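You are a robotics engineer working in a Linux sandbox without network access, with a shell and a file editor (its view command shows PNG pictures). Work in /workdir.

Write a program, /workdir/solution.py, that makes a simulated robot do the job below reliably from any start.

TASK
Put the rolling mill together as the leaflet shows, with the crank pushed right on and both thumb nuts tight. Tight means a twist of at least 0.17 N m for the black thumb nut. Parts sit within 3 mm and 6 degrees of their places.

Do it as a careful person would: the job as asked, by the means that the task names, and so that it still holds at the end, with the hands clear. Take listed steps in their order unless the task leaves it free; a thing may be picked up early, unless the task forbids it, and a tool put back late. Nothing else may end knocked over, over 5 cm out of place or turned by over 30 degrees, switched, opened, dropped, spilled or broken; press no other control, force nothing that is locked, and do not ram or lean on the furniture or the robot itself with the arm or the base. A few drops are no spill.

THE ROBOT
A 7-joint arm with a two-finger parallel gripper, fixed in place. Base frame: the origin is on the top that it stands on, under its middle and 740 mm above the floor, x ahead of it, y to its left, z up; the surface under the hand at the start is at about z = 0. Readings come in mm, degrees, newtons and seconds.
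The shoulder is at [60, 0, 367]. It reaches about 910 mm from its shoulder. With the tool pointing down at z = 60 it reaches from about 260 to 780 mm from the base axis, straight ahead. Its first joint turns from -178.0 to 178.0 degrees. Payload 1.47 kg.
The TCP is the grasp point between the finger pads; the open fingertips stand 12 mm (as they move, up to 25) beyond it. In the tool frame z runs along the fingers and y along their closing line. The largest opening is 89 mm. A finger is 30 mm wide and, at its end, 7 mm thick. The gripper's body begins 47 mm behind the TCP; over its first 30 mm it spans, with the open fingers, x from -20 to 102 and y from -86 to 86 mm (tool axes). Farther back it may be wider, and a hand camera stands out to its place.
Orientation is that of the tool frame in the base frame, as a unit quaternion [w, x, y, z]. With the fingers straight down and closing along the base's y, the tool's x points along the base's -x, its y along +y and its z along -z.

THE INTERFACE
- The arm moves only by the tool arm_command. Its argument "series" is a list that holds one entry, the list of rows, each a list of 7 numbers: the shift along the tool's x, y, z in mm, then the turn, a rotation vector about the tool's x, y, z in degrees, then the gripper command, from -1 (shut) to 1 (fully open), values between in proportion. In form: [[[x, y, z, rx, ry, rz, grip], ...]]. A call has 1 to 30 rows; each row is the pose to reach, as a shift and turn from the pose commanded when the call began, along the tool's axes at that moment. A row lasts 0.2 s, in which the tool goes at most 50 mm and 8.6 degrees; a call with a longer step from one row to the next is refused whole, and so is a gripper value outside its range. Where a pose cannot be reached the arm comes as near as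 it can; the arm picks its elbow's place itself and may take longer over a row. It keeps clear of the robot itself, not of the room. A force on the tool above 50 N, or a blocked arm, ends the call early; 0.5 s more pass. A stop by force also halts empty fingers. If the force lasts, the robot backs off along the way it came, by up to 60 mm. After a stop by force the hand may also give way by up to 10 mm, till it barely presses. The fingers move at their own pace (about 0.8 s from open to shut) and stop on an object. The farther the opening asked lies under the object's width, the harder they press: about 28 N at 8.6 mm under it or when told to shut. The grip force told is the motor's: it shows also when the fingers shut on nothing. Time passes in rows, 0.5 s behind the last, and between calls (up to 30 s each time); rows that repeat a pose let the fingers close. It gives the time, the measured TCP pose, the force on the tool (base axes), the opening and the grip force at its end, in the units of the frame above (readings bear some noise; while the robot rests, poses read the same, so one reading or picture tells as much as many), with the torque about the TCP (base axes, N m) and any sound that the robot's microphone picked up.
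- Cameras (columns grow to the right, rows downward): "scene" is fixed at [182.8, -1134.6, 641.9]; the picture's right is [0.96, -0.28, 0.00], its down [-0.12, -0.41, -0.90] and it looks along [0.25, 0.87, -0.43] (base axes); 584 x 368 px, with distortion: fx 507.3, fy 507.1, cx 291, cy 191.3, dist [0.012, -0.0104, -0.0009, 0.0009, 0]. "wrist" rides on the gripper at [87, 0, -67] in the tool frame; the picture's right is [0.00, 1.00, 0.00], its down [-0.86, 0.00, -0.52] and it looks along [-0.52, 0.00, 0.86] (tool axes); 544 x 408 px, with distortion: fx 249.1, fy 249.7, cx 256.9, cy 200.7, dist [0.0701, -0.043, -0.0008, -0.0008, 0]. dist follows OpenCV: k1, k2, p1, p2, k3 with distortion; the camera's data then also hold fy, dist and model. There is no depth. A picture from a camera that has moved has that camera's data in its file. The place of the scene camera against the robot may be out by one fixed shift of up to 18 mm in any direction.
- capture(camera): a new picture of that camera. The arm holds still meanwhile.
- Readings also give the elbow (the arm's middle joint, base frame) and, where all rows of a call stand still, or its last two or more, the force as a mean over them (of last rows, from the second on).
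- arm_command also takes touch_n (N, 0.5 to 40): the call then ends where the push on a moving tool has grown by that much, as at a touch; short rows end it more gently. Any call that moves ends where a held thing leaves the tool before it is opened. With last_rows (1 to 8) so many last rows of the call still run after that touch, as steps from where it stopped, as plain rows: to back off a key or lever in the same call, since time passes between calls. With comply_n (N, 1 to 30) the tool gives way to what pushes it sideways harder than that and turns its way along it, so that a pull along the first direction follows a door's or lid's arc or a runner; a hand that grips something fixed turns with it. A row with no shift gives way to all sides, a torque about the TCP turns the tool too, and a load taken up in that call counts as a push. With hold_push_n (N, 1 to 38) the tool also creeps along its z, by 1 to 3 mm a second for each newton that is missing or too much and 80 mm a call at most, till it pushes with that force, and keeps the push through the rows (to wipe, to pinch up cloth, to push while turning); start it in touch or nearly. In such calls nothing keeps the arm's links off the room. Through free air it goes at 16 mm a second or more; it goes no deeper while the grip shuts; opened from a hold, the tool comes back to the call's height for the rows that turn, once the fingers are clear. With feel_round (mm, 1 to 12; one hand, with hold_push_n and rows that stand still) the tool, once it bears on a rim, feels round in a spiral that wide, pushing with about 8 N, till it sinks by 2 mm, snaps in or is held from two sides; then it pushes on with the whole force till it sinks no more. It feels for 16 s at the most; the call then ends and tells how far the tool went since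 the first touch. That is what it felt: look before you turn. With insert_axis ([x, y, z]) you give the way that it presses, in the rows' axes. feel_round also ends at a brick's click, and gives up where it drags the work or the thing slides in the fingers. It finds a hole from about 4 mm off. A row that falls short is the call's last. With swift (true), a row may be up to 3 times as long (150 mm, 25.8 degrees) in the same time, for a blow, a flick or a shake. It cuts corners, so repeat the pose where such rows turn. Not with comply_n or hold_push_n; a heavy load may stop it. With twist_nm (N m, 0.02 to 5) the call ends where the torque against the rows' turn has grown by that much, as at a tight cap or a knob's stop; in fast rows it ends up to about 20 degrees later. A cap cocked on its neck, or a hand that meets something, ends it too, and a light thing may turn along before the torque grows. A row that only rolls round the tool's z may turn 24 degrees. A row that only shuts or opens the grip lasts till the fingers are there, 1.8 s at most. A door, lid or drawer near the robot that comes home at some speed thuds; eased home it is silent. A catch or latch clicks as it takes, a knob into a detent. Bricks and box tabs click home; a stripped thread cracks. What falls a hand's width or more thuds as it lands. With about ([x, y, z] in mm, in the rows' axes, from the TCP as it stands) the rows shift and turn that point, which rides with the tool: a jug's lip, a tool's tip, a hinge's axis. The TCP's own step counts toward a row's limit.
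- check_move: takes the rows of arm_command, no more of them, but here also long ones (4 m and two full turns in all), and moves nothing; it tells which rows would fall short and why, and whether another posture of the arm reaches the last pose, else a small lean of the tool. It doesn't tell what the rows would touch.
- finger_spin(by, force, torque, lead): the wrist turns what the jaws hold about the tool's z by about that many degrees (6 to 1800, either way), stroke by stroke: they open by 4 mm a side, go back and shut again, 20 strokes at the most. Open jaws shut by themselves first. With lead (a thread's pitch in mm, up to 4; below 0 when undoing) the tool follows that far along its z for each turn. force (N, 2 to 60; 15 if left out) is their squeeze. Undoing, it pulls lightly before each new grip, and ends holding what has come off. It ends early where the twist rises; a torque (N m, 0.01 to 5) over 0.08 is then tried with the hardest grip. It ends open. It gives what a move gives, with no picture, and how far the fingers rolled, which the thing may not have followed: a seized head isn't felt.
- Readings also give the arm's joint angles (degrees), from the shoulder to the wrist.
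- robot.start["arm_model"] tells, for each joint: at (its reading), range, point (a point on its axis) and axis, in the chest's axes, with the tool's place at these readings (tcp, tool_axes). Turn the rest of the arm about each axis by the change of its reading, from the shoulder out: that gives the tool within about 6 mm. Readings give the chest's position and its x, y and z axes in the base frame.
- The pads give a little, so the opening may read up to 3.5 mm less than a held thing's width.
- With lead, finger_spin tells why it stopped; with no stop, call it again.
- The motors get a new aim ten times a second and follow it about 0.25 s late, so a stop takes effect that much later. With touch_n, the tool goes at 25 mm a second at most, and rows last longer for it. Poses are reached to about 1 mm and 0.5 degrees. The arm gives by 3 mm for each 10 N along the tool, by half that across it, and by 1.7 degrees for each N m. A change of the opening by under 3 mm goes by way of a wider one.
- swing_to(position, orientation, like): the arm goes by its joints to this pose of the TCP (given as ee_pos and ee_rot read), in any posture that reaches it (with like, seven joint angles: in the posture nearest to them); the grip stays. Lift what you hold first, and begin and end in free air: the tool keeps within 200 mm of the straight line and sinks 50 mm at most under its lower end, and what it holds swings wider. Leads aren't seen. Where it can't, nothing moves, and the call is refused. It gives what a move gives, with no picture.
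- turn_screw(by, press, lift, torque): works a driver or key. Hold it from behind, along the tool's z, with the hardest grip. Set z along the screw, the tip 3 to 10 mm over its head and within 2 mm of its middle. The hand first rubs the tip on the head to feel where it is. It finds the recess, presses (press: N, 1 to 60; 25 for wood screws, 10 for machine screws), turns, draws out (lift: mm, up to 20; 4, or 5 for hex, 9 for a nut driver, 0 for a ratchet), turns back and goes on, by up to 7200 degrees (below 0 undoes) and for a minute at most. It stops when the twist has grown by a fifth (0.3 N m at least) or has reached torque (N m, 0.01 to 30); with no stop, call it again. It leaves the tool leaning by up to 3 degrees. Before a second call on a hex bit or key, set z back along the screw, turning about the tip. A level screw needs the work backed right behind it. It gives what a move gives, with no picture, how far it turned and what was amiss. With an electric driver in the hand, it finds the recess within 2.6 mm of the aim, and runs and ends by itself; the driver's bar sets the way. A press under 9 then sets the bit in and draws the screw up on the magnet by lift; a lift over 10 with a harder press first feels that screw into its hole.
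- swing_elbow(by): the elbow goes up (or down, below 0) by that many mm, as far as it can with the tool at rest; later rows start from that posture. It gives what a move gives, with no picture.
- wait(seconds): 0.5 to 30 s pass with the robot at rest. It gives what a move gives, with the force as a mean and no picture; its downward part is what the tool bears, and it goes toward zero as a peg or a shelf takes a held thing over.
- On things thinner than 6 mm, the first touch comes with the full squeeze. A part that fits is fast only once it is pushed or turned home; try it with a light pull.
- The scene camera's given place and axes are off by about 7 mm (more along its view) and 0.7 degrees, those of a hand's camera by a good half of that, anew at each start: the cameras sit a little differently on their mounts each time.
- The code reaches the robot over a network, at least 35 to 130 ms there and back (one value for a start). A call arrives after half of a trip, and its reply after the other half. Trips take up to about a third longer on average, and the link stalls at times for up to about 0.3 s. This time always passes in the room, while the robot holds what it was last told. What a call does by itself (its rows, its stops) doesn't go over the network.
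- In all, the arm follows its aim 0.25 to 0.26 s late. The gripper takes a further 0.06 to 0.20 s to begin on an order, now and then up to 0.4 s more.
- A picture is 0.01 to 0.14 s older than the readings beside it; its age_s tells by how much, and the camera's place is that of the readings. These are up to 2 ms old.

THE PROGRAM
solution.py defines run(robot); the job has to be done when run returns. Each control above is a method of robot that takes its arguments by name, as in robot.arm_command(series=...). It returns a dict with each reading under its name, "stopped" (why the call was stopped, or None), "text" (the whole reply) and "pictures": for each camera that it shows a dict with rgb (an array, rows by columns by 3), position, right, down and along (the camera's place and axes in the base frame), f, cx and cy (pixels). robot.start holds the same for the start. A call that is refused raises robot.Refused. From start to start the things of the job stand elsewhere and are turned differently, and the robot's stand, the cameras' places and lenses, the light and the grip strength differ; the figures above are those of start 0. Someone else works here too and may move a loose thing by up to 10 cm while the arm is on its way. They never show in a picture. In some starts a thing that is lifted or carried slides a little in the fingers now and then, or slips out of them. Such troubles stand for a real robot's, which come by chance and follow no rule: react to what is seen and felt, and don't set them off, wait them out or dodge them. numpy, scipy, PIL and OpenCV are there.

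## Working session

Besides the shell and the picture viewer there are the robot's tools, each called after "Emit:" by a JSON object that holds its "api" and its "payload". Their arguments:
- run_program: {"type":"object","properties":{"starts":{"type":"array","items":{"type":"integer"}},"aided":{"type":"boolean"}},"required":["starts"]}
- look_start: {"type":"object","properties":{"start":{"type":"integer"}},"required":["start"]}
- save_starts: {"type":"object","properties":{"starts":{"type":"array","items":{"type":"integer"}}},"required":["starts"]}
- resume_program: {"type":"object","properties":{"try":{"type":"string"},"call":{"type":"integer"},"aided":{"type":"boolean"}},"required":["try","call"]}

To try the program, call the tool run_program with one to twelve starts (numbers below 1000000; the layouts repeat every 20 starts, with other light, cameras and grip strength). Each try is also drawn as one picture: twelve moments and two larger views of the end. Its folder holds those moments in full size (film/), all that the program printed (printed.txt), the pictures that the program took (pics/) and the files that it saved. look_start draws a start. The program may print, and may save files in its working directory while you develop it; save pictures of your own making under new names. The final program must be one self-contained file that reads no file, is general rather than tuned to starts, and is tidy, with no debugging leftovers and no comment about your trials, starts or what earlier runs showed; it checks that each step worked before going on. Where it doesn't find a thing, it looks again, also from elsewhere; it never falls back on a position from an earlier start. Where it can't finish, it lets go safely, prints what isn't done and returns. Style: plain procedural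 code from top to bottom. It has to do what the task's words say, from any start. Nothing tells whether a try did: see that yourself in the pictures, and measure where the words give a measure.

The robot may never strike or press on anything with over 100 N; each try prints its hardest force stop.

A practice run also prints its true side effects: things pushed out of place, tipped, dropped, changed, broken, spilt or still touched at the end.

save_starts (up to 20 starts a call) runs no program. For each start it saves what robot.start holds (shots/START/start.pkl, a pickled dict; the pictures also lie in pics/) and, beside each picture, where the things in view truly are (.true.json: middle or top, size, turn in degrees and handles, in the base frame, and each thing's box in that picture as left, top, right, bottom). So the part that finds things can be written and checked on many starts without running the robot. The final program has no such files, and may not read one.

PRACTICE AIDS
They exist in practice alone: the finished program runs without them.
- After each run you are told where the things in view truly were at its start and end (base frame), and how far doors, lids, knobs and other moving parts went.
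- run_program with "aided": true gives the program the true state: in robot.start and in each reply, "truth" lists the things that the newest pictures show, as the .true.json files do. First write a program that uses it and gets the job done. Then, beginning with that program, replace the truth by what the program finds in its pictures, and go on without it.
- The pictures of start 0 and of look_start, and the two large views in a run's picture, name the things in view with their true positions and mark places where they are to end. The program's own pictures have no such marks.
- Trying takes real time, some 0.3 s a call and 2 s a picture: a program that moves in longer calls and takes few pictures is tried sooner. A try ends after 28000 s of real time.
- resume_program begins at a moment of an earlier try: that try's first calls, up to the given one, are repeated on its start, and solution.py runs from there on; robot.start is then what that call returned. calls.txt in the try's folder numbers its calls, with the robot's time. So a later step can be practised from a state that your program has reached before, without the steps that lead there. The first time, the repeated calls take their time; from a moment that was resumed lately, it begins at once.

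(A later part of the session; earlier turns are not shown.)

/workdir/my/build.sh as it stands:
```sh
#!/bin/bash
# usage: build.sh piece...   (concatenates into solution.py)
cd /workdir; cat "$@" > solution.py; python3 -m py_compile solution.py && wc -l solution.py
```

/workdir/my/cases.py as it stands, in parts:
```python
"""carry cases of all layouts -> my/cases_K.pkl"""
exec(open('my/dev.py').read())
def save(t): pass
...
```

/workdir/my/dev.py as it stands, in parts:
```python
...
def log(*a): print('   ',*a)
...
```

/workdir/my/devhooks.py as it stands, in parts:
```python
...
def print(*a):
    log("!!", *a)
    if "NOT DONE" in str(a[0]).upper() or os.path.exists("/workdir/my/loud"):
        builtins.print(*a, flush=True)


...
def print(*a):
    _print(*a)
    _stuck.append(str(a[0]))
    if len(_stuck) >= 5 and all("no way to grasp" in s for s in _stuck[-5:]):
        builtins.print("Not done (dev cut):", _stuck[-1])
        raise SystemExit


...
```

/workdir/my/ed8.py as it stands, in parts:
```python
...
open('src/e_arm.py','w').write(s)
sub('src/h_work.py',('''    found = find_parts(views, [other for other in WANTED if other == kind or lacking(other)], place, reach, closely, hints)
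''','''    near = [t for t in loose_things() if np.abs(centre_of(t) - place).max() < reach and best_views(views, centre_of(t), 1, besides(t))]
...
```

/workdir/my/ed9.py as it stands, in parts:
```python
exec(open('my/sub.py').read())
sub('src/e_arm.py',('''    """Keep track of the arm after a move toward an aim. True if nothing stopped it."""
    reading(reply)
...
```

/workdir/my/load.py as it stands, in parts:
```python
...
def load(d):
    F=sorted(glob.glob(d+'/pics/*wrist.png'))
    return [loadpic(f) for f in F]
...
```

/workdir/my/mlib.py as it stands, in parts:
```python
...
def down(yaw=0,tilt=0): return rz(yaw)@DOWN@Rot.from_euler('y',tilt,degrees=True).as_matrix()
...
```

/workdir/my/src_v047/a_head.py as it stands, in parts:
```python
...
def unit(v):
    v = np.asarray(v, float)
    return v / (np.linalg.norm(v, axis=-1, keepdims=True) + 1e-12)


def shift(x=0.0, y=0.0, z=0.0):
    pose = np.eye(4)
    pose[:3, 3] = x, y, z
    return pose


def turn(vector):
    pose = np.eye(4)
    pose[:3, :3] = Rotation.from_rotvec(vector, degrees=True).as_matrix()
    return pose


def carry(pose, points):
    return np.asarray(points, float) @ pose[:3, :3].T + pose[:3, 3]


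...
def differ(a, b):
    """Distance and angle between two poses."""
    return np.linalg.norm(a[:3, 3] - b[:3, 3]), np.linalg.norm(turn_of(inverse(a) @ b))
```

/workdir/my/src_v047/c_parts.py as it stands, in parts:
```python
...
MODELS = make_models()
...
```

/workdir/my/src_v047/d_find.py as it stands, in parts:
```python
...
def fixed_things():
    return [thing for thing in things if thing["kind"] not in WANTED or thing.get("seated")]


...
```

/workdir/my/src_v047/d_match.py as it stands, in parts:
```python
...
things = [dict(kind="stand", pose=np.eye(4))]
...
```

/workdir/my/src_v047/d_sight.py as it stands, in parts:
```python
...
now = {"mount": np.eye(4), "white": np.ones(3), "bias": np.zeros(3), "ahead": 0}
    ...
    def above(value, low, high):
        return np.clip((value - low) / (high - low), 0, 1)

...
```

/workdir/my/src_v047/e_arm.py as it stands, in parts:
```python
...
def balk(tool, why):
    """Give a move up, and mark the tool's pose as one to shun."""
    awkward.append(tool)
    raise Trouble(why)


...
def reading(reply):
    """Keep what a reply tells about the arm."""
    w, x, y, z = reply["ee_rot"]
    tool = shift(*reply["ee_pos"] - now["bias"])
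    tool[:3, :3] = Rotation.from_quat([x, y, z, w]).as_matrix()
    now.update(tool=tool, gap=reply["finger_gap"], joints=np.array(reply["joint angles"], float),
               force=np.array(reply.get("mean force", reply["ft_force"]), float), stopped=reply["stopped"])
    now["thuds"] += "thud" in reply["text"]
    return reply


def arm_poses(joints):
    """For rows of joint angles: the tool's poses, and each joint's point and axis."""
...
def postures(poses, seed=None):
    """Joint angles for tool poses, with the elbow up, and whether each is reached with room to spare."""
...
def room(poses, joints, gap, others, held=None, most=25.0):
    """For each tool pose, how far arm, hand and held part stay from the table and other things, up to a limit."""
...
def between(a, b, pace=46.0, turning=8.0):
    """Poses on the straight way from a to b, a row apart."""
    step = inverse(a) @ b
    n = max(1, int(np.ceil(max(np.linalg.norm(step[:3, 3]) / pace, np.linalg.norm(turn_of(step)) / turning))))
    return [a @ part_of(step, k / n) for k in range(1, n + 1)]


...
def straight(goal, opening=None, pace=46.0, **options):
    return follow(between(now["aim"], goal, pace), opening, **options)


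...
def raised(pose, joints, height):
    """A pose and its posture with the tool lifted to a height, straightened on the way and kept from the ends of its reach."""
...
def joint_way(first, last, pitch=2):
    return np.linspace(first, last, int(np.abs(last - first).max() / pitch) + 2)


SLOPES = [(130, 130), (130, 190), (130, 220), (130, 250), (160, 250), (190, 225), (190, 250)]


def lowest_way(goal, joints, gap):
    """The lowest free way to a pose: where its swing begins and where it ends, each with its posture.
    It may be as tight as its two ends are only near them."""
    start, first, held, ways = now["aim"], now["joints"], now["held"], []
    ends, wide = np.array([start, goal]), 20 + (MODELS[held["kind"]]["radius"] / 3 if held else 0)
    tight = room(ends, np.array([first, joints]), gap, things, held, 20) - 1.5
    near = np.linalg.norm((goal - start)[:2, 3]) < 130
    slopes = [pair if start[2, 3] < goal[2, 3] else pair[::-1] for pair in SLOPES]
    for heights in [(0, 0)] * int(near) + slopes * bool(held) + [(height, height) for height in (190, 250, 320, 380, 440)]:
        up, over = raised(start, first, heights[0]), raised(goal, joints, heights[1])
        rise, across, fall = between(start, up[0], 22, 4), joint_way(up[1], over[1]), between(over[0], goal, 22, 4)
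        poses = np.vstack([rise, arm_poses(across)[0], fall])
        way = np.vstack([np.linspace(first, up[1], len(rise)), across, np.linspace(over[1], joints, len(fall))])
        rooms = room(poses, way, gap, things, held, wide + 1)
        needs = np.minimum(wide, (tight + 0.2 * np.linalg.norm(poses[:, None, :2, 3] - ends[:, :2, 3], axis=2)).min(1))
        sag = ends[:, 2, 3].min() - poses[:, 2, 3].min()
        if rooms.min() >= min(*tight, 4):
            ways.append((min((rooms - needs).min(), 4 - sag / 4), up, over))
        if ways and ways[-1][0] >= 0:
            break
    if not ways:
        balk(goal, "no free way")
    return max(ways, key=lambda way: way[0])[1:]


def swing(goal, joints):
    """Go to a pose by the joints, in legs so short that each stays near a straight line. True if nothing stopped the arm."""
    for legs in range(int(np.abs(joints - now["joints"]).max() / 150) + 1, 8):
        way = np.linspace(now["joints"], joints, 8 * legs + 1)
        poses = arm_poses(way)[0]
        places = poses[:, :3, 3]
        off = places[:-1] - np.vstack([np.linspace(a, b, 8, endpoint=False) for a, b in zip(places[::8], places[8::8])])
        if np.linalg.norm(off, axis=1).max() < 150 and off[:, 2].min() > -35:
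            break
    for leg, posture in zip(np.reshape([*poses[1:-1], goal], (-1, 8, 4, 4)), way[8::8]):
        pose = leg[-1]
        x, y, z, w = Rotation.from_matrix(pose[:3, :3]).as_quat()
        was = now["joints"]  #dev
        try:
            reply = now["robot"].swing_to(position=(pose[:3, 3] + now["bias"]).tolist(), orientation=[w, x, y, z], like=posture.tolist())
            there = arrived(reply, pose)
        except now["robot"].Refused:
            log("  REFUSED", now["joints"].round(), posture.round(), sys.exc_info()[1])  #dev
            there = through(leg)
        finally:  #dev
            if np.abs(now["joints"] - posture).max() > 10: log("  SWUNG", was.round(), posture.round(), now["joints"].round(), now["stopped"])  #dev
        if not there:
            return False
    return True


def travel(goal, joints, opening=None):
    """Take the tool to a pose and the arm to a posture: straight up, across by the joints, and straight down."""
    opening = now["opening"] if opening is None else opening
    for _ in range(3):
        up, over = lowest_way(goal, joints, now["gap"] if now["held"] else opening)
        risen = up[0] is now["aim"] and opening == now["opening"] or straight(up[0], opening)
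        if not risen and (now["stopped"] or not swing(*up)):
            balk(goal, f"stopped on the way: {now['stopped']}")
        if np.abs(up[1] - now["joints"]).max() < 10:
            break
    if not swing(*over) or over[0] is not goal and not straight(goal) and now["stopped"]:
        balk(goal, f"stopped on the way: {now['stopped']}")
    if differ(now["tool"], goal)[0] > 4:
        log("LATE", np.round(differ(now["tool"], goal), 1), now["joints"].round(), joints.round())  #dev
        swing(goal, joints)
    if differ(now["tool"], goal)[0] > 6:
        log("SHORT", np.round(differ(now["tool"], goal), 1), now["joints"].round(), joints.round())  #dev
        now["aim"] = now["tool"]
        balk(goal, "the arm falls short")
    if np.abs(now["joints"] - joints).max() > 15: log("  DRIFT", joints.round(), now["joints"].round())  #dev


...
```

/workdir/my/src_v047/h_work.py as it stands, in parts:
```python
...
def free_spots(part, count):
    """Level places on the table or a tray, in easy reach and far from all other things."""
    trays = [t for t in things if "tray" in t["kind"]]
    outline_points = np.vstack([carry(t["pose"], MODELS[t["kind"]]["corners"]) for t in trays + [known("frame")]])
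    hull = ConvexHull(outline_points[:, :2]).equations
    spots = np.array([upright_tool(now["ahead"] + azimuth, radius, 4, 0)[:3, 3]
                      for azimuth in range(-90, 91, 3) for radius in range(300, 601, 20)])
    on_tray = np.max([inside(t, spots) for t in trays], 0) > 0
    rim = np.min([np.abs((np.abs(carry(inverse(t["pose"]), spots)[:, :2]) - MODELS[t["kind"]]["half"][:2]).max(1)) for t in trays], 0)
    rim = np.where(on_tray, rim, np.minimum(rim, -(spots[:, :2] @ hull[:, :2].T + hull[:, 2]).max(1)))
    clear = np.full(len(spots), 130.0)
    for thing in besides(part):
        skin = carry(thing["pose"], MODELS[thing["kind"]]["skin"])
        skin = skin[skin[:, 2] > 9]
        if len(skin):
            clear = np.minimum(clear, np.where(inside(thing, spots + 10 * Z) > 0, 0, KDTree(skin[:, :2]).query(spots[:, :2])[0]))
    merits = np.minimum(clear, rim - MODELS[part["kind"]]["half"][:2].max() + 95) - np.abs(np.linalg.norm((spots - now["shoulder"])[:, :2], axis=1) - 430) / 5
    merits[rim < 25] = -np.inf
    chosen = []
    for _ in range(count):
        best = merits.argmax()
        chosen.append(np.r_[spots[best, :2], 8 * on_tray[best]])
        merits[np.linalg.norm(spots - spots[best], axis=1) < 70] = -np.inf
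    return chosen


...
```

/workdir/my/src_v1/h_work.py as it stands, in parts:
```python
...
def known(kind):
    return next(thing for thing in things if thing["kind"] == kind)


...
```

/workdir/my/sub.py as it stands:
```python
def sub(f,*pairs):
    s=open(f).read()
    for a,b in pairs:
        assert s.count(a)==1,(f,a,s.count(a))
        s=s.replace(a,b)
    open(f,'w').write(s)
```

```bash
cd /workdir && export OMP_NUM_THREADS=1 OPENBLAS_NUM_THREADS=1 && python3 - <<'E'
exec(open('my/sub.py').read())
s=open('src/e_arm.py').read()
a=s.index('SLOPES = ['); b=s.index('def swing(')
new='''def depth_within(fixtures, points):
    """How far points lie within the outline round some things, seen from above."""
    hull = ConvexHull(np.vstack([carry(t["pose"], MODELS[t["kind"]]["corners"]) for t in fixtures])[:, :2]).equations
    return -(points[..., :2] @ hull[:, :2].T + hull[:, 2]).max(-1)


def spare_room(poses, joints, gap, ends, tight):
    """How much more room than it should have the arm has at poses on a way. A way may be as tight as its two ends only near them."""
    wide = 20 + (MODELS[now["held"]["kind"]]["radius"] / 3 if now["held"] else 0)
    rooms = room(poses, joints, gap, things, now["held"], wide + 1)
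    needs = np.minimum(wide, (tight + 0.2 * np.linalg.norm(poses[:, None, :2, 3] - ends[:, :2, 3], axis=2)).min(1))
    return np.where(rooms >= min(*tight, 4), rooms - needs, -np.inf)


def lowest_way(goal, joints, gap):
    """The lowest free way to a pose: where its swing begins and where it ends, each with its posture."""
    start, first, ways = now["aim"], now["joints"], []
    ends = np.array([start, goal])
    tight = room(ends, np.array([first, joints]), gap, things, now["held"], 20) - 1.5
    for height in [0] * int(np.linalg.norm((goal - start)[:2, 3]) < 130) + [130] * bool(now["held"]) + [190, 250, 320, 380, 440]:
        up, over = raised(start, first, height), raised(goal, joints, height)
        rise, across, fall = between(start, up[0], 22, 4), joint_way(up[1], over[1]), between(over[0], goal, 22, 4)
        poses = np.vstack([rise, arm_poses(across)[0], fall])
        way = np.vstack([np.linspace(first, up[1], len(rise)), across, np.linspace(over[1], joints, len(fall))])
        sag = ends[:, 2, 3].min() - poses[:, 2, 3].min()
        ways.append((min(spare_room(poses, way, gap, ends, tight).min(), 4 - sag / 4), up, over))
        if ways[-1][0] >= 0:
            break
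    spare, up, over = max(ways, key=lambda way: way[0])
    if np.isinf(spare):
        balk(goal, "no free way")
    return up, over


def peril(places):
    """How likely a part is to be lost if it falls from places: the more so from high up and near the table's edge."""
    heights = places[..., 2]
    return np.exp(-(depth_within(fixed_things(), places) + 50) / (0.4 * heights + 15)) + heights / 2500


LONGEST_LEG = 90


def safest_carry(goal, joints):
    """Poses and postures, a short swing apart, by which the held part gets to a pose at the least peril; or None."""
    ends, first = np.array([now["aim"], goal]), now["joints"]
    tight = room(ends, np.array([first, joints]), now["gap"], things, now["held"], 20) - 1.5
    start, end = ends[:, :3, 3]
    legs = int(max(np.linalg.norm(end - start) / 60, np.abs(joints - first).max() / 50)) + 2
    steps = np.array([aside * unit(np.cross(Z, end - start)) + up * Z for aside in range(-200, 201, 40) for up in range(5, 250, 30)])
    costs, ways = np.zeros(1), [[(now["aim"], first)]]
    for leg in range(1, legs + 1):
        seed, last = first + (joints - first) * leg / legs, np.array([way[-1][0][:3, 3] for way in ways])
        places = np.r_[(start + (end - start) * leg / legs)[:2], min(start[2], end[2])] + steps if leg < legs else end[None]
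        places = places[np.linalg.norm(places - end, axis=1) <= LONGEST_LEG * (legs - leg)]
        lengths = np.linalg.norm(places[:, None] - last, axis=2)
        totals = np.where(lengths < LONGEST_LEG, costs + lengths * peril((places[:, None] + last) / 2), np.inf)
        stops = np.flatnonzero(np.isfinite(totals.min(1)))
        if not len(stops):
            return None
        poses = np.repeat(arm_poses(seed[None])[0] if leg < legs else [goal], len(stops), 0)
        poses[:, :3, 3] = places[stops]
        angles, free = postures(poses, seed) if leg < legs else (seed[None], np.ones(1, bool))
        free &= spare_room(poses, angles, now["gap"], ends, tight) >= 0
        if not free.any():
            return None
        costs = totals[stops[free]].min(1)
        ways = [ways[totals[stop].argmin()] + [(pose, posture)] for stop, pose, posture in zip(stops[free], poses[free], angles[free])]
    way = np.vstack([joint_way(a[1], b[1], 1.5) for a, b in itertools.pairwise(ways[0])])
    now["spare"] = spare_room(arm_poses(way)[0], way, now["gap"], ends, tight).min()  #dev
    return ways[0][1:] if spare_room(arm_poses(way)[0], way, now["gap"], ends, tight).min() > -12 else None


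'''
open('src/e_arm.py','w').write(s[:a]+new+s[b:])
E
python3 --version; cat > my/carry.py <<'E'
exec(open('my/dev.py').read())
import time
old={}; exec(open('my/src_v047/e_arm.py').read().split('SLOPES = [')[1].split('def swing(')[0].join(['SLOPES = [','']).replace('def lowest_way','def old_way'),globals())
C=pickle.load(open(f'my/cases_{sys.argv[1]}.pkl','rb'))[::int(sys.argv[2])]
def total(p): p=np.array(p); return np.linalg.norm(np.diff(p,axis=0),axis=1)@peril((p[1:]+p[:-1])/2)
R=[]
for i,c in enumerate(C):
    now.update(c['now'],aim=c['start'],joints=c['first'],held=c['held'],gap=c['held']['gap'],spare=np.nan); things[:]=c['things']
    t=time.time(); w=safest_carry(c['goal'],c['joints']); t=time.time()-t
    try: up,over=old_way(c['goal'],c['joints'],now['gap'])
    except Trouble: print('old none'); continue
    po=[p[:3,3] for p in [c['start'],*between(c['start'],up[0],20),*arm_poses(joint_way(up[1],over[1]))[0],*between(over[0],c['goal'],20)]]
    if w:
        pn=[c['start'][:3,3]]+[p[:3,3] for p,_ in w]
        J=np.vstack([joint_way(a,b,1) for a,b in itertools.pairwise([c['first']]+[j for _,j in w])]); rm=room(arm_poses(J)[0],J,now['gap'],things,now['held'],40).min()
        tight=room(np.array([c['start'],c['goal']]),np.array([c['first'],c['joints']]),now['gap'],things,now['held'],40).min()
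        R.append((1,total(po),total(pn),t,len(w),now['spare'],rm-min(tight,20),rm))
    else:
        R.append((0,total(po),total(po),t,0,0,0,99)); print('none',i,c['d'][5:],c['held']['kind'],c['aside'],c['start'][:3,3].round(),c['goal'][:3,3].round(),round(now['spare'],1))
R=np.array(R); print('n',len(R),'ok',R[:,0].mean().round(2),'peril old/new',R[:,1].mean().round(1),R[:,2].mean().round(1),'cpu',R[:,3].mean().round(2),R[:,3].max().round(1),'legs',R[R[:,0]>0,4].mean().round(1),
 'spare',np.percentile(R[:,5],(0,5,25,50)).round(1),'below ends',np.percentile(R[:,6],(0,5,25)).round(1),'room',np.percentile(R[:,7],(0,5,25)).round(1))
E
python3 my/carry.py 0 3 > my/o0.txt 2>&1 & python3 my/carry.py 1 3 > my/o1.txt 2>&1; wait; cat my/o0.txt my/o1.txt
```

```text
Python 3.13.15
none 21 036_start66 pressure block False [346.  72.  96.] [480. 168. 191.] nan
none 22 036_start66 nut False [578. 150.  92.] [458. 191. 193.] -13.5
none 23 036_start66 gear False [752. 275. 104.] [489. 163. 189.] -inf
none 43 033_start114 long roller False [227. 109. 106.] [305. 388. 199.] -16.2
none 44 033_start114 bearing False [420.   0. 104.] [277. 354. 198.] -12.6
none 45 033_start114 pressure block False [378. 300.  90.] [283. 349. 191.] nan
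none 51 033_start76 guard False [ 406. -250.  172.] [533. -62. 266.] -13.5
n 61 ok 0.89 peril old/new 144.7 70.0 cpu 0.39 0.9 legs 6.5 spare [-12.  -11.3  -8.3  -3.7] below ends [-8.  -4.2 -0.5] room [ 1.9  5.  13.6]
none 10 033_start83 gear False [689. 108. 103.] [490.  29. 188.] -12.7
none 19 033_start67 bearing False [ 494. -279.  104.] [580. -41. 198.] -14.1
none 46 036_start95 crank True [779. 286. 128.] [ 414. -156.  128.] -19.1
n 54 ok 0.94 peril old/new 134.0 59.7 cpu 0.42 1.2 legs 6.5 spare [-10.3 -10.1  -7.5  -3.8] below ends [-6.3 -3.5 -0.4] room [ 4.9  5.  13.6]
```

```bash
cd /workdir && export OMP_NUM_THREADS=1 OPENBLAS_NUM_THREADS=1 && python3 - <<'E'
exec(open('my/sub.py').read())
s=open('src/e_arm.py').read()
a=s.index('def safest_carry('); b=s.index('def swing(')
new='''def safest_carry(goal, joints):
    """Poses and postures, a short swing apart, by which the held part gets to a pose at the least peril; or None."""
    def free(angles, slack):
        return spare_room(arm_poses(angles)[0], angles, now["gap"], ends, tight) >= -slack

    def totals_to(places):
        last = np.array([way[-1][0][:3, 3] for way in ways])
        lengths = np.linalg.norm(places[:, None] - last, axis=2)
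        return np.where(lengths < LONGEST_LEG, costs + lengths * peril((places[:, None] + last) / 2), np.inf)

    ends, first = np.array([now["aim"], goal]), now["joints"]
    tight = room(ends, np.array([first, joints]), now["gap"], things, now["held"], 20) - 1.5
    start, end = ends[:, :3, 3]
    legs = int(max(np.linalg.norm(end - start) / 60, np.abs(joints - first).max() / 50)) + 2
    sidesteps = np.array([aside * unit(np.cross(Z, end - start)) + up * Z for aside in range(-200, 201, 40) for up in range(5, 250, 30)])
    costs, ways = np.zeros(1), [[(now["aim"], first)]]
    for leg in range(1, legs):
        seed = first + (joints - first) * leg / legs
        places = np.r_[(start + (end - start) * leg / legs)[:2], min(start[2], end[2])] + sidesteps
        places = places[np.isfinite(totals_to(places).min(1)) & (np.linalg.norm(places - end, axis=1) < LONGEST_LEG * (legs - leg))]
        if not len(places):
            return None
        poses, totals = np.repeat(arm_poses(seed[None])[0], len(places), 0), totals_to(places)
        poses[:, :3, 3] = places
        angles, good = postures(poses, seed)
        ways = [ways[k] + [stop] for k, stop in zip(totals.argmin(1), zip(poses, angles))]
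        before = np.array([way[-2][1] for way in ways])
        for share, slack in ((1, 0), (0.33, 4), (0.67, 4)):
            good[good] = free((before + share * (angles - before))[good], slack)
            if not good.any():
                return None
        costs, ways = totals.min(1)[good], list(itertools.compress(ways, good))
    for k in np.argsort(totals_to(end[None])[0])[:8]:
        way = ways[k] + [(goal, joints)]
        if free(np.vstack([joint_way(a[1], b[1], 1.5) for a, b in itertools.pairwise(way)]), 7).all():
            return way[1:]


'''
open('src/e_arm.py','w').write(s[:a]+new+s[b:])
E
python3 my/carry.py 0 2 > my/o0.txt 2>&1 & python3 my/carry.py 1 2 > my/o1.txt 2>&1; wait; cat my/o0.txt my/o1.txt
```

```text
none 4 033_start100 guard True [448. 116.  90.] [ 339. -188.   98.] nan
none 13 036_start62 guard False [452. 119. 164.] [489.  15. 266.] nan
none 27 030_start64 crank False [645. 361. 133.] [704. -46. 227.] nan
none 33 036_start66 nut False [578. 150.  92.] [458. 191. 193.] nan
none 90 030_start59 crank False [ 412. -205.  107.] [581. 142. 221.] nan
n 91 ok 0.95 peril old/new 140.6 69.0 cpu 0.55 1.9 legs 6.4 spare [nan nan nan nan] below ends [-5.6 -2.9 -0. ] room [ 4.1  5.  13.6]
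none 70 029_start58 bearing False [611. -65.  96.] [530.  18. 198.] nan
n 80 ok 0.99 peril old/new 127.1 60.8 cpu 0.46 0.9 legs 6.4 spare [nan nan nan nan] below ends [-6.1 -2.1 -0.1] room [ 4.8  5.  13.6]
```

```bash
cd /workdir && export OMP_NUM_THREADS=1 OPENBLAS_NUM_THREADS=1 && python3 - <<'E'
exec(open('my/sub.py').read())
s=open('src/e_arm.py').read()
a=s.index('def travel('); b=s.index('    if differ(now["tool"], goal)[0] > 4:')
new='''def go_over(goal, joints, opening):
    """Go to a pose straight up, across by the joints, and straight down. True if nothing stopped the arm."""
    for _ in range(3):
        up, over = lowest_way(goal, joints, now["gap"] if now["held"] else opening)
        risen = up[0] is now["aim"] and opening == now["opening"] or straight(up[0], opening)
        if not risen and (now["stopped"] or not swing(*up)):
            return False
        if np.abs(up[1] - now["joints"]).max() < 10:
            break
    return swing(*over) and (over[0] is goal or straight(goal) or not now["stopped"])


def travel(goal, joints, opening=None):
    """Take the tool to a pose and the arm to a posture. A held part goes gently, so that it isn't flung away if it slips."""
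    stops = now["held"] and safest_carry(goal, joints)
    log("  carry", stops and [pose[:3, 3].round().tolist() for pose, _ in stops]) if now["held"] else 0  #dev
    if not (all(swing(*stop) for stop in stops) if stops else go_over(goal, joints, now["opening"] if opening is None else opening)):
        balk(goal, f"stopped on the way: {now['stopped']}")
'''
open('src/e_arm.py','w').write(s[:a]+new+s[b:])
sub('src/h_work.py',
('''    outline_points = np.vstack([carry(t["pose"], MODELS[t["kind"]]["corners"]) for t in trays + [known("frame")]])
    hull = ConvexHull(outline_points[:, :2]).equations
''',''),
('''-(spots[:, :2] @ hull[:, :2].T + hull[:, 2]).max(1)''','''depth_within(trays + [known("frame")], spots)'''))
E
cat > my/mocktravel.py <<'E'
exec(open('my/dev.py').read())
C=pickle.load(open('my/cases_1.pkl','rb'))[::8]
class R:
    class Refused(Exception): pass
    def rep(s):
        x,y,z,w=Rotation.from_matrix(s.T[:3,:3]).as_quat(); s.n+=1
        return {'stopped':None,'text':'','ee_pos':s.T[:3,3],'ee_rot':[w,x,y,z],'ft_force':[0,0,0],'finger_gap':now['gap'],'joint angles':s.q}
    def swing_to(s,position,orientation,like):
        w,x,y,z=orientation; s.T=shift(*position); s.T[:3,:3]=Rotation.from_quat([x,y,z,w]).as_matrix(); s.q=np.array(like); return s.rep()
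    def arm_command(s,series,**o):
        r=series[0][-1]; s.T=s.T@shift(*r[:3])@turn(np.array(r[3:6])); s.q=postures([s.T],s.q)[0][0]; return s.rep()
for c in C:
    r=R(); r.T=c['start']; r.q=c['first']; r.n=0
    now.update(c['now'],aim=c['start'],tool=c['start'],joints=c['first'],held=c['held'],gap=c['held']['gap'],robot=r,opening=0,thuds=0,bias=np.zeros(3)); things[:]=c['things']
    print(c['held']['kind'],c['start'][:3,3].round()); travel(c['goal'],c['joints']); assert differ(r.T,c['goal'])[0]<1
    now.update(held=None); travel(c['start'],c['first'],now['gap']); assert differ(r.T,c['start'])[0]<1
print(free_spots(c['held'],2))
E
python3 my/mocktravel.py | cut -c1-230 | tail -32
```

```text
      carry [[625.0, 0.0, 169.0], [600.0, 16.0, 229.0], [574.0, 31.0, 229.0], [548.0, 47.0, 229.0], [522.0, 62.0, 206.0]]
bearing [ 155. -228.  103.]
      carry [[198.0, -201.0, 108.0], [242.0, -174.0, 108.0], [286.0, -147.0, 108.0], [308.0, -85.0, 108.0], [331.0, -24.0, 108.0], [374.0, 3.0, 138.0], [418.0, 30.0, 168.0], [483.0, 24.0, 228.0], [547.0, 17.0, 197.0]]
nut [667.  91. 100.]
      carry [[623.0, 118.0, 105.0], [578.0, 145.0, 105.0], [546.0, 134.0, 135.0], [527.0, 85.0, 195.0], [507.0, 37.0, 193.0]]
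long roller [ 315. -123.  103.]
      carry [[339.0, -68.0, 108.0], [380.0, -49.0, 138.0], [421.0, -30.0, 198.0], [462.0, -11.0, 228.0], [503.0, 8.0, 228.0], [561.0, -10.0, 192.0]]
nut [768.   3. 100.]
      carry [[724.0, 43.0, 105.0], [680.0, 84.0, 105.0], [637.0, 125.0, 135.0], [591.0, 86.0, 195.0], [546.0, 47.0, 225.0], [501.0, 8.0, 193.0]]
bearing [ 427. -273.   95.]
      carry [[392.0, -224.0, 100.0], [357.0, -174.0, 100.0], [362.0, -129.0, 100.0], [367.0, -84.0, 130.0], [412.0, -43.0, 130.0], [457.0, -3.0, 190.0], [462.0, 42.0, 198.0]]
guard [ 475. -139.  173.]
      carry [[434.0, -98.0, 178.0], [394.0, -57.0, 178.0], [353.0, -16.0, 238.0], [392.0, 26.0, 298.0], [431.0, 68.0, 298.0], [431.0, 110.0, 298.0], [470.0, 152.0, 266.0]]
bearing [ 405. -130.  104.]
      carry [[394.0, -73.0, 139.0], [417.0, -39.0, 199.0], [440.0, -5.0, 229.0], [463.0, 30.0, 229.0], [519.0, 42.0, 198.0]]
guard [382.  48. 166.]
      carry [[333.0, -21.0, 171.0], [348.0, -42.0, 201.0], [396.0, -40.0, 231.0], [444.0, -38.0, 266.0]]
crank [716. 309. 130.]
      carry [[692.0, 275.0, 195.0], [668.0, 241.0, 195.0], [644.0, 207.0, 195.0], [619.0, 173.0, 195.0], [595.0, 139.0, 195.0], [571.0, 105.0, 225.0]]
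pressure block [673. -36.  89.]
      carry [[661.0, 51.0, 94.0], [626.0, 62.0, 154.0], [590.0, 73.0, 184.0], [555.0, 84.0, 214.0], [508.0, 57.0, 214.0], [461.0, 29.0, 191.0]]
handle [626. 149. 120.]
      carry [[576.0, 161.0, 185.0], [550.0, 141.0, 245.0], [524.0, 121.0, 245.0], [498.0, 102.0, 245.0], [496.0, 50.0, 206.0]]
pressure block [355.  55.  88.]
      carry [[362.0, 108.0, 153.0], [391.0, 126.0, 213.0], [420.0, 145.0, 213.0], [471.0, 130.0, 191.0]]
gear [736. 216. 102.]
      carry [[678.0, 225.0, 107.0], [620.0, 234.0, 107.0], [586.0, 210.0, 107.0], [551.0, 186.0, 167.0], [538.0, 129.0, 227.0], [526.0, 72.0, 197.0], [491.0, 48.0, 188.0]]
bearing [292. -20. 104.]
      carry [[350.0, -22.0, 109.0], [380.0, -52.0, 109.0], [381.0, -110.0, 109.0], [411.0, -139.0, 109.0], [441.0, -169.0, 105.0]]
guard [ 415. -202.  104.]
      carry [[426.0, -195.0, 109.0], [437.0, -188.0, 109.0], [447.0, -182.0, 139.0], [458.0, -175.0, 139.0], [469.0, -168.0, 159.0]]
[array([ 428.9150499 , -239.74117541,    8.        ]), array([ 480.13091052, -187.19885581,    8.        ])]
```

```bash
cd /workdir
ls my/stress.txt my/nospin my/resume.txt my/fake.json 2>&1 | head; my/build.sh $(cat my/pieces) my/devhooks.py; python3 -c "import solution"; wc -l solution.py
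```

```text
ls: cannot access 'my/stress.txt': No such file or directory
ls: cannot access 'my/nospin': No such file or directory
ls: cannot access 'my/resume.txt': No such file or directory
ls: cannot access 'my/fake.json': No such file or directory
2242 solution.py
2242 solution.py
```

Emit:
{"api": "run_program", "payload": {"starts": [208,210,212,214,216,222,223,225]}}

```text
start 208: the program ran to its end; ended at 1015 s after 480 calls; force stops 0; side effects: none; picture: runs/048_start208/film.png
truly, at the start (base frame, mm): rolling mill frame middle [408.0, 129.0, 74.0], turned -154.0 degrees; bronze bearing block middle [318.0, -208.0, 24.0], turned 144.0 degrees; bronze bearing block middle [355.0, -174.0, 24.0], turned -47.0 degrees; bronze bearing block middle [415.0, -220.0, 16.0], turned -124.0 degrees; bronze bearing block middle [249.0, -180.0, 24.0], turned 46.0 degrees; long shaft roller middle [219.0, -30.0, 28.0], turned 45.0 degrees; steel pressure block middle [466.0, -144.0, 11.0], turned -104.0 degrees; grooved roller middle [255.0, -86.0, 28.0], turned 45.0 degrees; steel pressure block middle [250.0, -253.0, 14.0], turned -127.0 degrees; yellow gear guard middle [591.0, 87.0, 54.0], turned -139.0 degrees; mill top plate middle [523.0, -33.0, 12.0], turned -91.0 degrees; brass adjusting gear middle [622.0, 182.0, 21.0], turned 45.0 degrees; brass adjusting gear middle [681.0, 243.0, 21.0], turned 45.0 degrees; red adjusting handle middle [801.0, 260.0, 34.0], turned -117.0 degrees; rolling mill crank middle [746.0, 353.0, 37.0], turned -17.0 degrees; black thumb nut middle [736.0, 94.0, 8.0], turned 169.0 degrees
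truly, at the end (base frame, mm): rolling mill frame middle [408.0, 129.0, 74.0], turned -154.0 degrees; bronze bearing block middle [359.0, 105.0, 97.0], turned -154.0 degrees; bronze bearing block middle [431.0, 140.0, 97.0], turned -154.0 degrees; bronze bearing block middle [431.0, 140.0, 66.0], turned -154.0 degrees; bronze bearing block middle [359.0, 105.0, 66.0], turned 26.0 degrees; long shaft roller middle [389.0, 119.0, 66.0], turned -155.0 degrees; steel pressure block middle [359.0, 105.0, 118.0], turned -154.0 degrees; grooved roller middle [400.0, 125.0, 97.0], turned -155.0 degrees; steel pressure block middle [431.0, 139.0, 118.0], turned -154.0 degrees; yellow gear guard middle [451.0, 150.0, 66.0], turned -155.0 degrees; mill top plate middle [395.0, 123.0, 138.0], turned 26.0 degrees; brass adjusting gear middle [431.0, 140.0, 141.0], turned 11.0 degrees; brass adjusting gear middle [359.0, 105.0, 141.0], turned -4.0 degrees; red adjusting handle middle [395.0, 122.0, 162.0], turned 26.0 degrees; rolling mill crank middle [326.0, 90.0, 47.0], turned -154.0 degrees; black thumb nut middle [376.0, 69.0, 143.0], turned 178.0 degrees

start 210: the program ran to its end; ended at 1045 s after 475 calls; force stops 0; side effects: none; picture: runs/048_start210/film.png
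truly, at the start (base frame, mm): rolling mill frame middle [442.0, 138.0, 74.0], turned -142.0 degrees; bronze bearing block middle [445.0, -178.0, 19.0], turned 175.0 degrees; bronze bearing block middle [268.0, 80.0, 24.0], turned -22.0 degrees; bronze bearing block middle [610.0, 70.0, 16.0], turned -131.0 degrees; bronze bearing block middle [508.0, 54.0, 16.0], turned 151.0 degrees; long shaft roller middle [219.0, -30.0, 28.0], turned 45.0 degrees; steel pressure block middle [325.0, 4.0, 14.0], turned -3.0 degrees; grooved roller middle [255.0, -86.0, 28.0], turned 45.0 degrees; steel pressure block middle [444.0, -15.0, 6.0], turned -179.0 degrees; yellow gear guard middle [254.0, -254.0, 62.0], turned -56.0 degrees; mill top plate middle [562.0, 287.0, 28.0], turned 43.0 degrees; brass adjusting gear middle [620.0, 191.0, 21.0], turned 43.0 degrees; brass adjusting gear middle [682.0, 249.0, 21.0], turned 43.0 degrees; red adjusting handle middle [763.0, 320.0, 34.0], turned 75.0 degrees; rolling mill crank middle [665.0, 363.0, 37.0], turned 171.0 degrees; black thumb nut middle [674.0, 67.0, 12.0], turned -142.0 degrees
truly, at the end (base frame, mm): rolling mill frame middle [442.0, 138.0, 74.0], turned -142.0 degrees; bronze bearing block middle [399.0, 104.0, 97.0], turned -142.0 degrees; bronze bearing block middle [400.0, 104.0, 66.0], turned 38.0 degrees; bronze bearing block middle [462.0, 154.0, 66.0], turned -142.0 degrees; bronze bearing block middle [462.0, 154.0, 97.0], turned 38.0 degrees; long shaft roller middle [425.0, 125.0, 66.0], turned -142.0 degrees; grooved roller middle [436.0, 134.0, 97.0], turned -142.0 degrees; steel pressure block middle [399.0, 104.0, 118.0], turned -142.0 degrees; yellow gear guard middle [479.0, 167.0, 66.0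], turned -142.0 degrees; mill top plate middle [430.0, 128.0, 138.0], turned 37.0 degrees; brass adjusting gear middle [462.0, 153.0, 141.0], turned 23.0 degrees; brass adjusting gear middle [399.0, 104.0, 141.0], turned -7.0 degrees; red adjusting handle middle [431.0, 129.0, 162.0], turned -142.0 degrees; rolling mill crank middle [371.0, 82.0, 47.0], turned -142.0 degrees; black thumb nut middle [437.0, 185.0, 143.0], turned -124.0 degrees; black thumb nut middle [424.0, 72.0, 143.0], turned -71.0 degrees

start 212: the program ran to its end; ended at 1011 s after 462 calls; force stops 0; side effects: none; picture: runs/048_start212/film.png
truly, at the start (base frame, mm): rolling mill frame middle [256.0, 412.0, 74.0], turned 84.0 degrees; bronze bearing block middle [440.0, 142.0, 24.0], turned -5.0 degrees; bronze bearing block middle [489.0, 213.0, 20.0], turned 103.0 degrees; bronze bearing block middle [434.0, 323.0, 16.0], turned 11.0 degrees; bronze bearing block middle [201.0, 296.0, 16.0], turned -52.0 degrees; long shaft roller middle [226.0, 133.0, 28.0], turned 90.0 degrees; steel pressure block middle [376.0, 108.0, 14.0], turned 159.0 degrees; grooved roller middle [291.0, 119.0, 28.0], turned 90.0 degrees; steel pressure block middle [507.0, 24.0, 6.0], turned -11.0 degrees; yellow gear guard middle [368.0, -78.0, 54.0], turned 171.0 degrees; mill top plate middle [416.0, 478.0, 16.0], turned 86.0 degrees; brass adjusting gear middle [360.0, 575.0, 21.0], turned 88.0 degrees; brass adjusting gear middle [363.0, 660.0, 21.0], turned 88.0 degrees; red adjusting handle middle [483.0, 629.0, 26.0], turned -28.0 degrees; rolling mill crank middle [272.0, 788.0, 37.0], turned 84.0 degrees; black thumb nut middle [300.0, 541.0, 16.0], turned 72.0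 degrees
truly, at the end (base frame, mm): rolling mill frame middle [256.0, 412.0, 74.0], turned 84.0 degrees; bronze bearing block middle [262.0, 466.0, 66.0], turned -96.0 degrees; bronze bearing block middle [262.0, 466.0, 97.0], turned 84.0 degrees; long shaft roller middle [258.0, 435.0, 66.0], turned 84.0 degrees; steel pressure block middle [254.0, 387.0, 118.0], turned 84.0 degrees; grooved roller middle [258.0, 421.0, 97.0], turned 84.0 degrees; steel pressure block middle [262.0, 466.0, 118.0], turned -96.0 degrees; yellow gear guard middle [251.0, 364.0, 66.0], turned 84.0 degrees; mill top plate middle [257.0, 427.0, 138.0], turned 84.0 degrees; brass adjusting gear middle [262.0, 467.0, 141.0], turned 69.0 degrees; brass adjusting gear middle [253.0, 388.0, 141.0], turned 159.0 degrees; red adjusting handle middle [258.0, 427.0, 162.0], turned -96.0 degrees; rolling mill crank middle [265.0, 503.0, 47.0], turned 84.0 degrees; black thumb nut middle [222.0, 471.0, 143.0], turned 114.0 degrees; black thumb nut middle [293.0, 382.0, 143.0], turned -90.0 degrees; rolling mill leaflet middle [14.0, 448.0, 133.0], turned 96.0 degrees

start 214: the program ran to its end; ended at 1161 s after 546 calls; force stops 0; side effects: none; picture: runs/048_start214/film.png
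truly, at the start (base frame, mm): rolling mill frame middle [254.0, 395.0, 74.0], turned -154.0 degrees; bronze bearing block middle [433.0, -59.0, 12.0], turned 114.0 degrees; bronze bearing block middle [321.0, 249.0, 21.0], turned -155.0 degrees; bronze bearing block middle [432.0, 395.0, 16.0], turned 106.0 degrees; bronze bearing block middle [501.0, 107.0, 16.0], turned 104.0 degrees; long shaft roller middle [218.0, 121.0, 28.0], turned 88.0 degrees; steel pressure block middle [384.0, 300.0, 6.0], turned 104.0 degrees; grooved roller middle [283.0, 104.0, 28.0], turned 88.0 degrees; steel pressure block middle [453.0, 470.0, 6.0], turned 14.0 degrees; yellow gear guard middle [375.0, 127.0, 62.0], turned -174.0 degrees; mill top plate middle [247.0, 587.0, 28.0], turned 117.0 degrees; brass adjusting gear middle [365.0, 570.0, 21.0], turned 90.0 degrees; brass adjusting gear middle [365.0, 655.0, 21.0], turned 90.0 degrees; red adjusting handle middle [140.0, 646.0, 26.0], turned 86.0 degrees; rolling mill crank middle [216.0, 735.0, 37.0], turned 120.0 degrees; black thumb nut middle [488.0, 541.0, 8.0], turned 101.0 degrees
truly, at the end (base frame, mm): rolling mill frame middle [309.0, 399.0, 74.0], turned -125.0 degrees; bronze bearing block middle [277.0, 354.0, 97.0], turned -125.0 degrees; bronze bearing block middle [324.0, 420.0, 97.0], turned 54.0 degrees; bronze bearing block middle [277.0, 354.0, 66.0], turned -125.0 degrees; bronze bearing block middle [324.0, 420.0, 66.0], turned -125.0 degrees; long shaft roller middle [295.0, 381.0, 66.0], turned -125.0 degrees; steel pressure block middle [277.0, 354.0, 118.0], turned -125.0 degrees; grooved roller middle [305.0, 392.0, 97.0], turned -126.0 degrees; yellow gear guard middle [338.0, 438.0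, 66.0], turned -125.0 degrees; mill top plate middle [301.0, 387.0, 138.0], turned 54.0 degrees; brass adjusting gear middle [324.0, 420.0, 141.0], turned 40.0 degrees; brass adjusting gear middle [277.0, 355.0, 141.0], turned -153.0 degrees; red adjusting handle middle [301.0, 388.0, 162.0], turned 55.0 degrees; rolling mill crank middle [256.0, 324.0, 47.0], turned -125.0 degrees; black thumb nut middle [291.0, 442.0, 143.0], turned 140.0 degrees; black thumb nut middle [310.0, 331.0, 143.0], turned -1.0 degrees

start 216: the program ran to its end; ended at 1027 s after 479 calls; force stops 0; side effects: none; picture: runs/048_start216/film.png
truly, at the start (base frame, mm): rolling mill frame middle [488.0, -32.0, 74.0], turned 147.0 degrees; bronze bearing block middle [605.0, -85.0, 16.0], turned 57.0 degrees; bronze bearing block middle [274.0, -435.0, 16.0], turned -138.0 degrees; bronze bearing block middle [282.0, -397.0, 12.0], turned 30.0 degrees; bronze bearing block middle [668.0, -64.0, 16.0], turned 32.0 degrees; long shaft roller middle [249.0, -119.0, 28.0], turned 45.0 degrees; steel pressure block middle [304.0, -20.0, 14.0], turned 77.0 degrees; grooved roller middle [285.0, -175.0, 28.0], turned 45.0 degrees; steel pressure block middle [453.0, -274.0, 11.0], turned -8.0 degrees; yellow gear guard middle [155.0, -224.0, 14.0], turned 59.0 degrees; mill top plate middle [562.0, 153.0, 28.0], turned -76.0 degrees; brass adjusting gear middle [661.0, 74.0, 21.0], turned 45.0 degrees; brass adjusting gear middle [721.0, 134.0, 21.0], turned 45.0 degrees; red adjusting handle middle [790.0, 16.0, 26.0], turned 176.0 degrees; rolling mill crank middle [715.0, 291.0, 37.0], turned 115.0 degrees; black thumb nut middle [720.0, -48.0, 8.0], turned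 106.0 degrees
truly, at the end (base frame, mm): rolling mill frame middle [488.0, -32.0, 74.0], turned 147.0 degrees; bronze bearing block middle [442.0, -2.0, 66.0], turned 147.0 degrees; bronze bearing block middle [509.0, -46.0, 97.0], turned -33.0 degrees; bronze bearing block middle [442.0, -2.0, 97.0], turned -33.0 degrees; bronze bearing block middle [509.0, -45.0, 66.0], turned 147.0 degrees; long shaft roller middle [469.0, -20.0, 66.0], turned 148.0 degrees; steel pressure block middle [508.0, -46.0, 118.0], turned 147.0 degrees; grooved roller middle [481.0, -28.0, 97.0], turned 147.0 degrees; steel pressure block middle [442.0, -2.0, 118.0], turned 147.0 degrees; yellow gear guard middle [528.0, -58.0, 66.0], turned 146.0 degrees; mill top plate middle [476.0, -24.0, 138.0], turned 147.0 degrees; brass adjusting gear middle [509.0, -45.0, 141.0], turned -32.0 degrees; brass adjusting gear middle [442.0, -2.0, 141.0], turned -47.0 degrees; red adjusting handle middle [477.0, -24.0, 162.0], turned 147.0 degrees; rolling mill crank middle [411.0, 17.0, 47.0], turned 147.0 degrees; black thumb nut middle [420.0, -36.0, 143.0], turned 114.0 degrees

start 222: the program ran to its end; ended at 939 s after 433 calls; force stops 0; side effects: none; picture: runs/048_start222/film.png
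truly, at the start (base frame, mm): rolling mill frame middle [525.0, 56.0, 74.0], turned 48.0 degrees; bronze bearing block middle [586.0, -72.0, 16.0], turned -81.0 degrees; bronze bearing block middle [312.0, -230.0, 24.0], turned -97.0 degrees; bronze bearing block middle [398.0, -286.0, 24.0], turned -84.0 degrees; bronze bearing block middle [680.0, 73.0, 16.0], turned 156.0 degrees; long shaft roller middle [325.0, -66.0, 28.0], turned 45.0 degrees; steel pressure block middle [675.0, -7.0, 6.0], turned -172.0 degrees; grooved roller middle [361.0, -122.0, 28.0], turned 45.0 degrees; steel pressure block middle [220.0, -275.0, 6.0], turned 14.0 degrees; yellow gear guard middle [447.0, 125.0, 54.0], turned 129.0 degrees; mill top plate middle [639.0, 204.0, 28.0], turned -45.0 degrees; brass adjusting gear middle [729.0, 153.0, 21.0], turned 45.0 degrees; brass adjusting gear middle [790.0, 212.0, 21.0], turned 45.0 degrees; red adjusting handle middle [658.0, 365.0, 26.0], turned 129.0 degrees; rolling mill crank middle [844.0, 239.0, 37.0], turned 118.0 degrees; black thumb nut middle [764.0, 71.0, 16.0], turned -162.0 degrees
truly, at the end (base frame, mm): rolling mill frame middle [525.0, 56.0, 74.0], turned 48.0 degrees; bronze bearing block middle [561.0, 96.0, 66.0], turned -132.0 degrees; bronze bearing block middle [508.0, 37.0, 66.0], turned -132.0 degrees; bronze bearing block middle [562.0, 97.0, 97.0], turned -131.0 degrees; bronze bearing block middle [508.0, 36.0, 97.0], turned 48.0 degrees; long shaft roller middle [540.0, 73.0, 66.0], turned 48.0 degrees; steel pressure block middle [509.0, 36.0, 118.0], turned -132.0 degrees; grooved roller middle [532.0, 63.0, 97.0], turned 48.0 degrees; steel pressure block middle [562.0, 96.0, 118.0], turned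 49.0 degrees; yellow gear guard middle [493.0, 20.0, 66.0], turned 48.0 degrees; mill top plate middle [535.0, 67.0, 138.0], turned 48.0 degrees; brass adjusting gear middle [509.0, 38.0, 141.0], turned 18.0 degrees; brass adjusting gear middle [562.0, 97.0, 141.0], turned 19.0 degrees; red adjusting handle middle [535.0, 68.0, 162.0], turned -131.0 degrees; rolling mill crank middle [585.0, 124.0, 47.0], turned 48.0 degrees; black thumb nut middle [538.0, 10.0, 143.0], turned -161.0 degrees

start 223: the program ran to its end; ended at 1230 s after 578 calls; force stops 0; side effects: none; picture: runs/048_start223/film.png
truly, at the start (base frame, mm): rolling mill frame middle [513.0, 50.0, 74.0], turned 52.0 degrees; bronze bearing block middle [400.0, -374.0, 16.0], turned 31.0 degrees; bronze bearing block middle [339.0, -322.0, 24.0], turned -152.0 degrees; bronze bearing block middle [302.0, -255.0, 24.0], turned -158.0 degrees; bronze bearing block middle [512.0, -195.0, 24.0], turned -2.0 degrees; long shaft roller middle [289.0, -101.0, 28.0], turned 45.0 degrees; steel pressure block middle [478.0, -265.0, 12.0], turned -78.0 degrees; grooved roller middle [325.0, -157.0, 28.0], turned 45.0 degrees; steel pressure block middle [301.0, -396.0, 6.0], turned 117.0 degrees; yellow gear guard middle [542.0, -93.0, 54.0], turned -121.0 degrees; mill top plate middle [824.0, 271.0, 20.0], turned -153.0 degrees; brass adjusting gear middle [697.0, 110.0, 21.0], turned 45.0 degrees; brass adjusting gear middle [757.0, 170.0, 21.0], turned 45.0 degrees; red adjusting handle middle [652.0, -16.0, 26.0], turned 50.0 degrees; rolling mill crank middle [697.0, 424.0, 23.0], turned -73.0 degrees; black thumb nut middle [670.0, 46.0, 8.0], turned 125.0 degrees
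truly, at the end (base frame, mm): rolling mill frame middle [513.0, 50.0, 74.0], turned 52.0 degrees; bronze bearing block middle [547.0, 93.0, 66.0], turned 52.0 degrees; bronze bearing block middle [498.0, 31.0, 97.0], turned -128.0 degrees; bronze bearing block middle [546.0, 94.0, 97.0], turned -128.0 degrees; bronze bearing block middle [499.0, 31.0, 66.0], turned 52.0 degrees; long shaft roller middle [527.0, 68.0, 66.0], turned 52.0 degrees; steel pressure block middle [547.0, 94.0, 118.0], turned -127.0 degrees; grooved roller middle [520.0, 58.0, 97.0], turned 52.0 degrees; yellow gear guard middle [484.0, 12.0, 66.0], turned 53.0 degrees; mill top plate middle [522.0, 62.0, 138.0], turned -128.0 degrees; brass adjusting gear middle [498.0, 30.0, 141.0], turned 23.0 degrees; brass adjusting gear middle [547.0, 94.0, 141.0], turned 23.0 degrees; red adjusting handle middle [522.0, 62.0, 162.0], turned 53.0 degrees; rolling mill crank middle [569.0, 123.0, 47.0], turned 52.0 degrees; black thumb nut middle [530.0, 6.0, 143.0], turned 15.0 degrees; black thumb nut middle [515.0, 118.0, 143.0], turned 56.0 degrees

start 225: the program ran to its end; ended at 1517 s after 715 calls; force stops 0; side effects: none; picture: runs/048_start225/film.png
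truly, at the start (base frame, mm): rolling mill frame middle [518.0, -30.0, 74.0], turned 64.0 degrees; bronze bearing block middle [447.0, -161.0, 20.0], turned -80.0 degrees; bronze bearing block middle [158.0, -225.0, 24.0], turned -61.0 degrees; bronze bearing block middle [238.0, -236.0, 24.0], turned -69.0 degrees; bronze bearing block middle [274.0, -342.0, 21.0], turned -145.0 degrees; long shaft roller middle [178.0, -76.0, 28.0], turned 45.0 degrees; steel pressure block middle [382.0, -238.0, 11.0], turned -97.0 degrees; grooved roller middle [214.0, -132.0, 28.0], turned 45.0 degrees; steel pressure block middle [325.0, -198.0, 14.0], turned -169.0 degrees; yellow gear guard middle [261.0, 52.0, 13.0], turned -160.0 degrees; mill top plate middle [405.0, 112.0, 12.0], turned 136.0 degrees; brass adjusting gear middle [577.0, 154.0, 21.0], turned 35.0 degrees; brass adjusting gear middle [647.0, 203.0, 21.0], turned 35.0 degrees; red adjusting handle middle [650.0, 408.0, 34.0], turned 56.0 degrees; rolling mill crank middle [669.0, 317.0, 37.0], turned -168.0 degrees; black thumb nut middle [666.0, 91.0, 16.0], turned -9.0 degrees
truly, at the end (base frame, mm): rolling mill frame middle [518.0, -30.0, 74.0], turned 64.0 degrees; bronze bearing block middle [506.0, -53.0, 97.0], turned 64.0 degrees; bronze bearing block middle [542.0, 18.0, 66.0], turned 64.0 degrees; bronze bearing block middle [507.0, -52.0, 66.0], turned 64.0 degrees; bronze bearing block middle [542.0, 19.0, 97.0], turned -116.0 degrees; long shaft roller middle [528.0, -10.0, 66.0], turned 64.0 degrees; steel pressure block middle [507.0, -52.0, 118.0], turned -116.0 degrees; grooved roller middle [521.0, -21.0, 97.0], turned 64.0 degrees; steel pressure block middle [542.0, 18.0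, 118.0], turned -117.0 degrees; yellow gear guard middle [497.0, -73.0, 66.0], turned 65.0 degrees; mill top plate middle [526.0, -17.0, 138.0], turned -116.0 degrees; brass adjusting gear middle [508.0, -52.0, 141.0], turned 19.0 degrees; brass adjusting gear middle [543.0, 20.0, 141.0], turned 19.0 degrees; red adjusting handle middle [525.0, -16.0, 162.0], turned 63.0 degrees; rolling mill crank middle [559.0, 52.0, 47.0], turned 63.0 degrees; black thumb nut middle [507.0, 37.0, 143.0], turned -55.0 degrees
```

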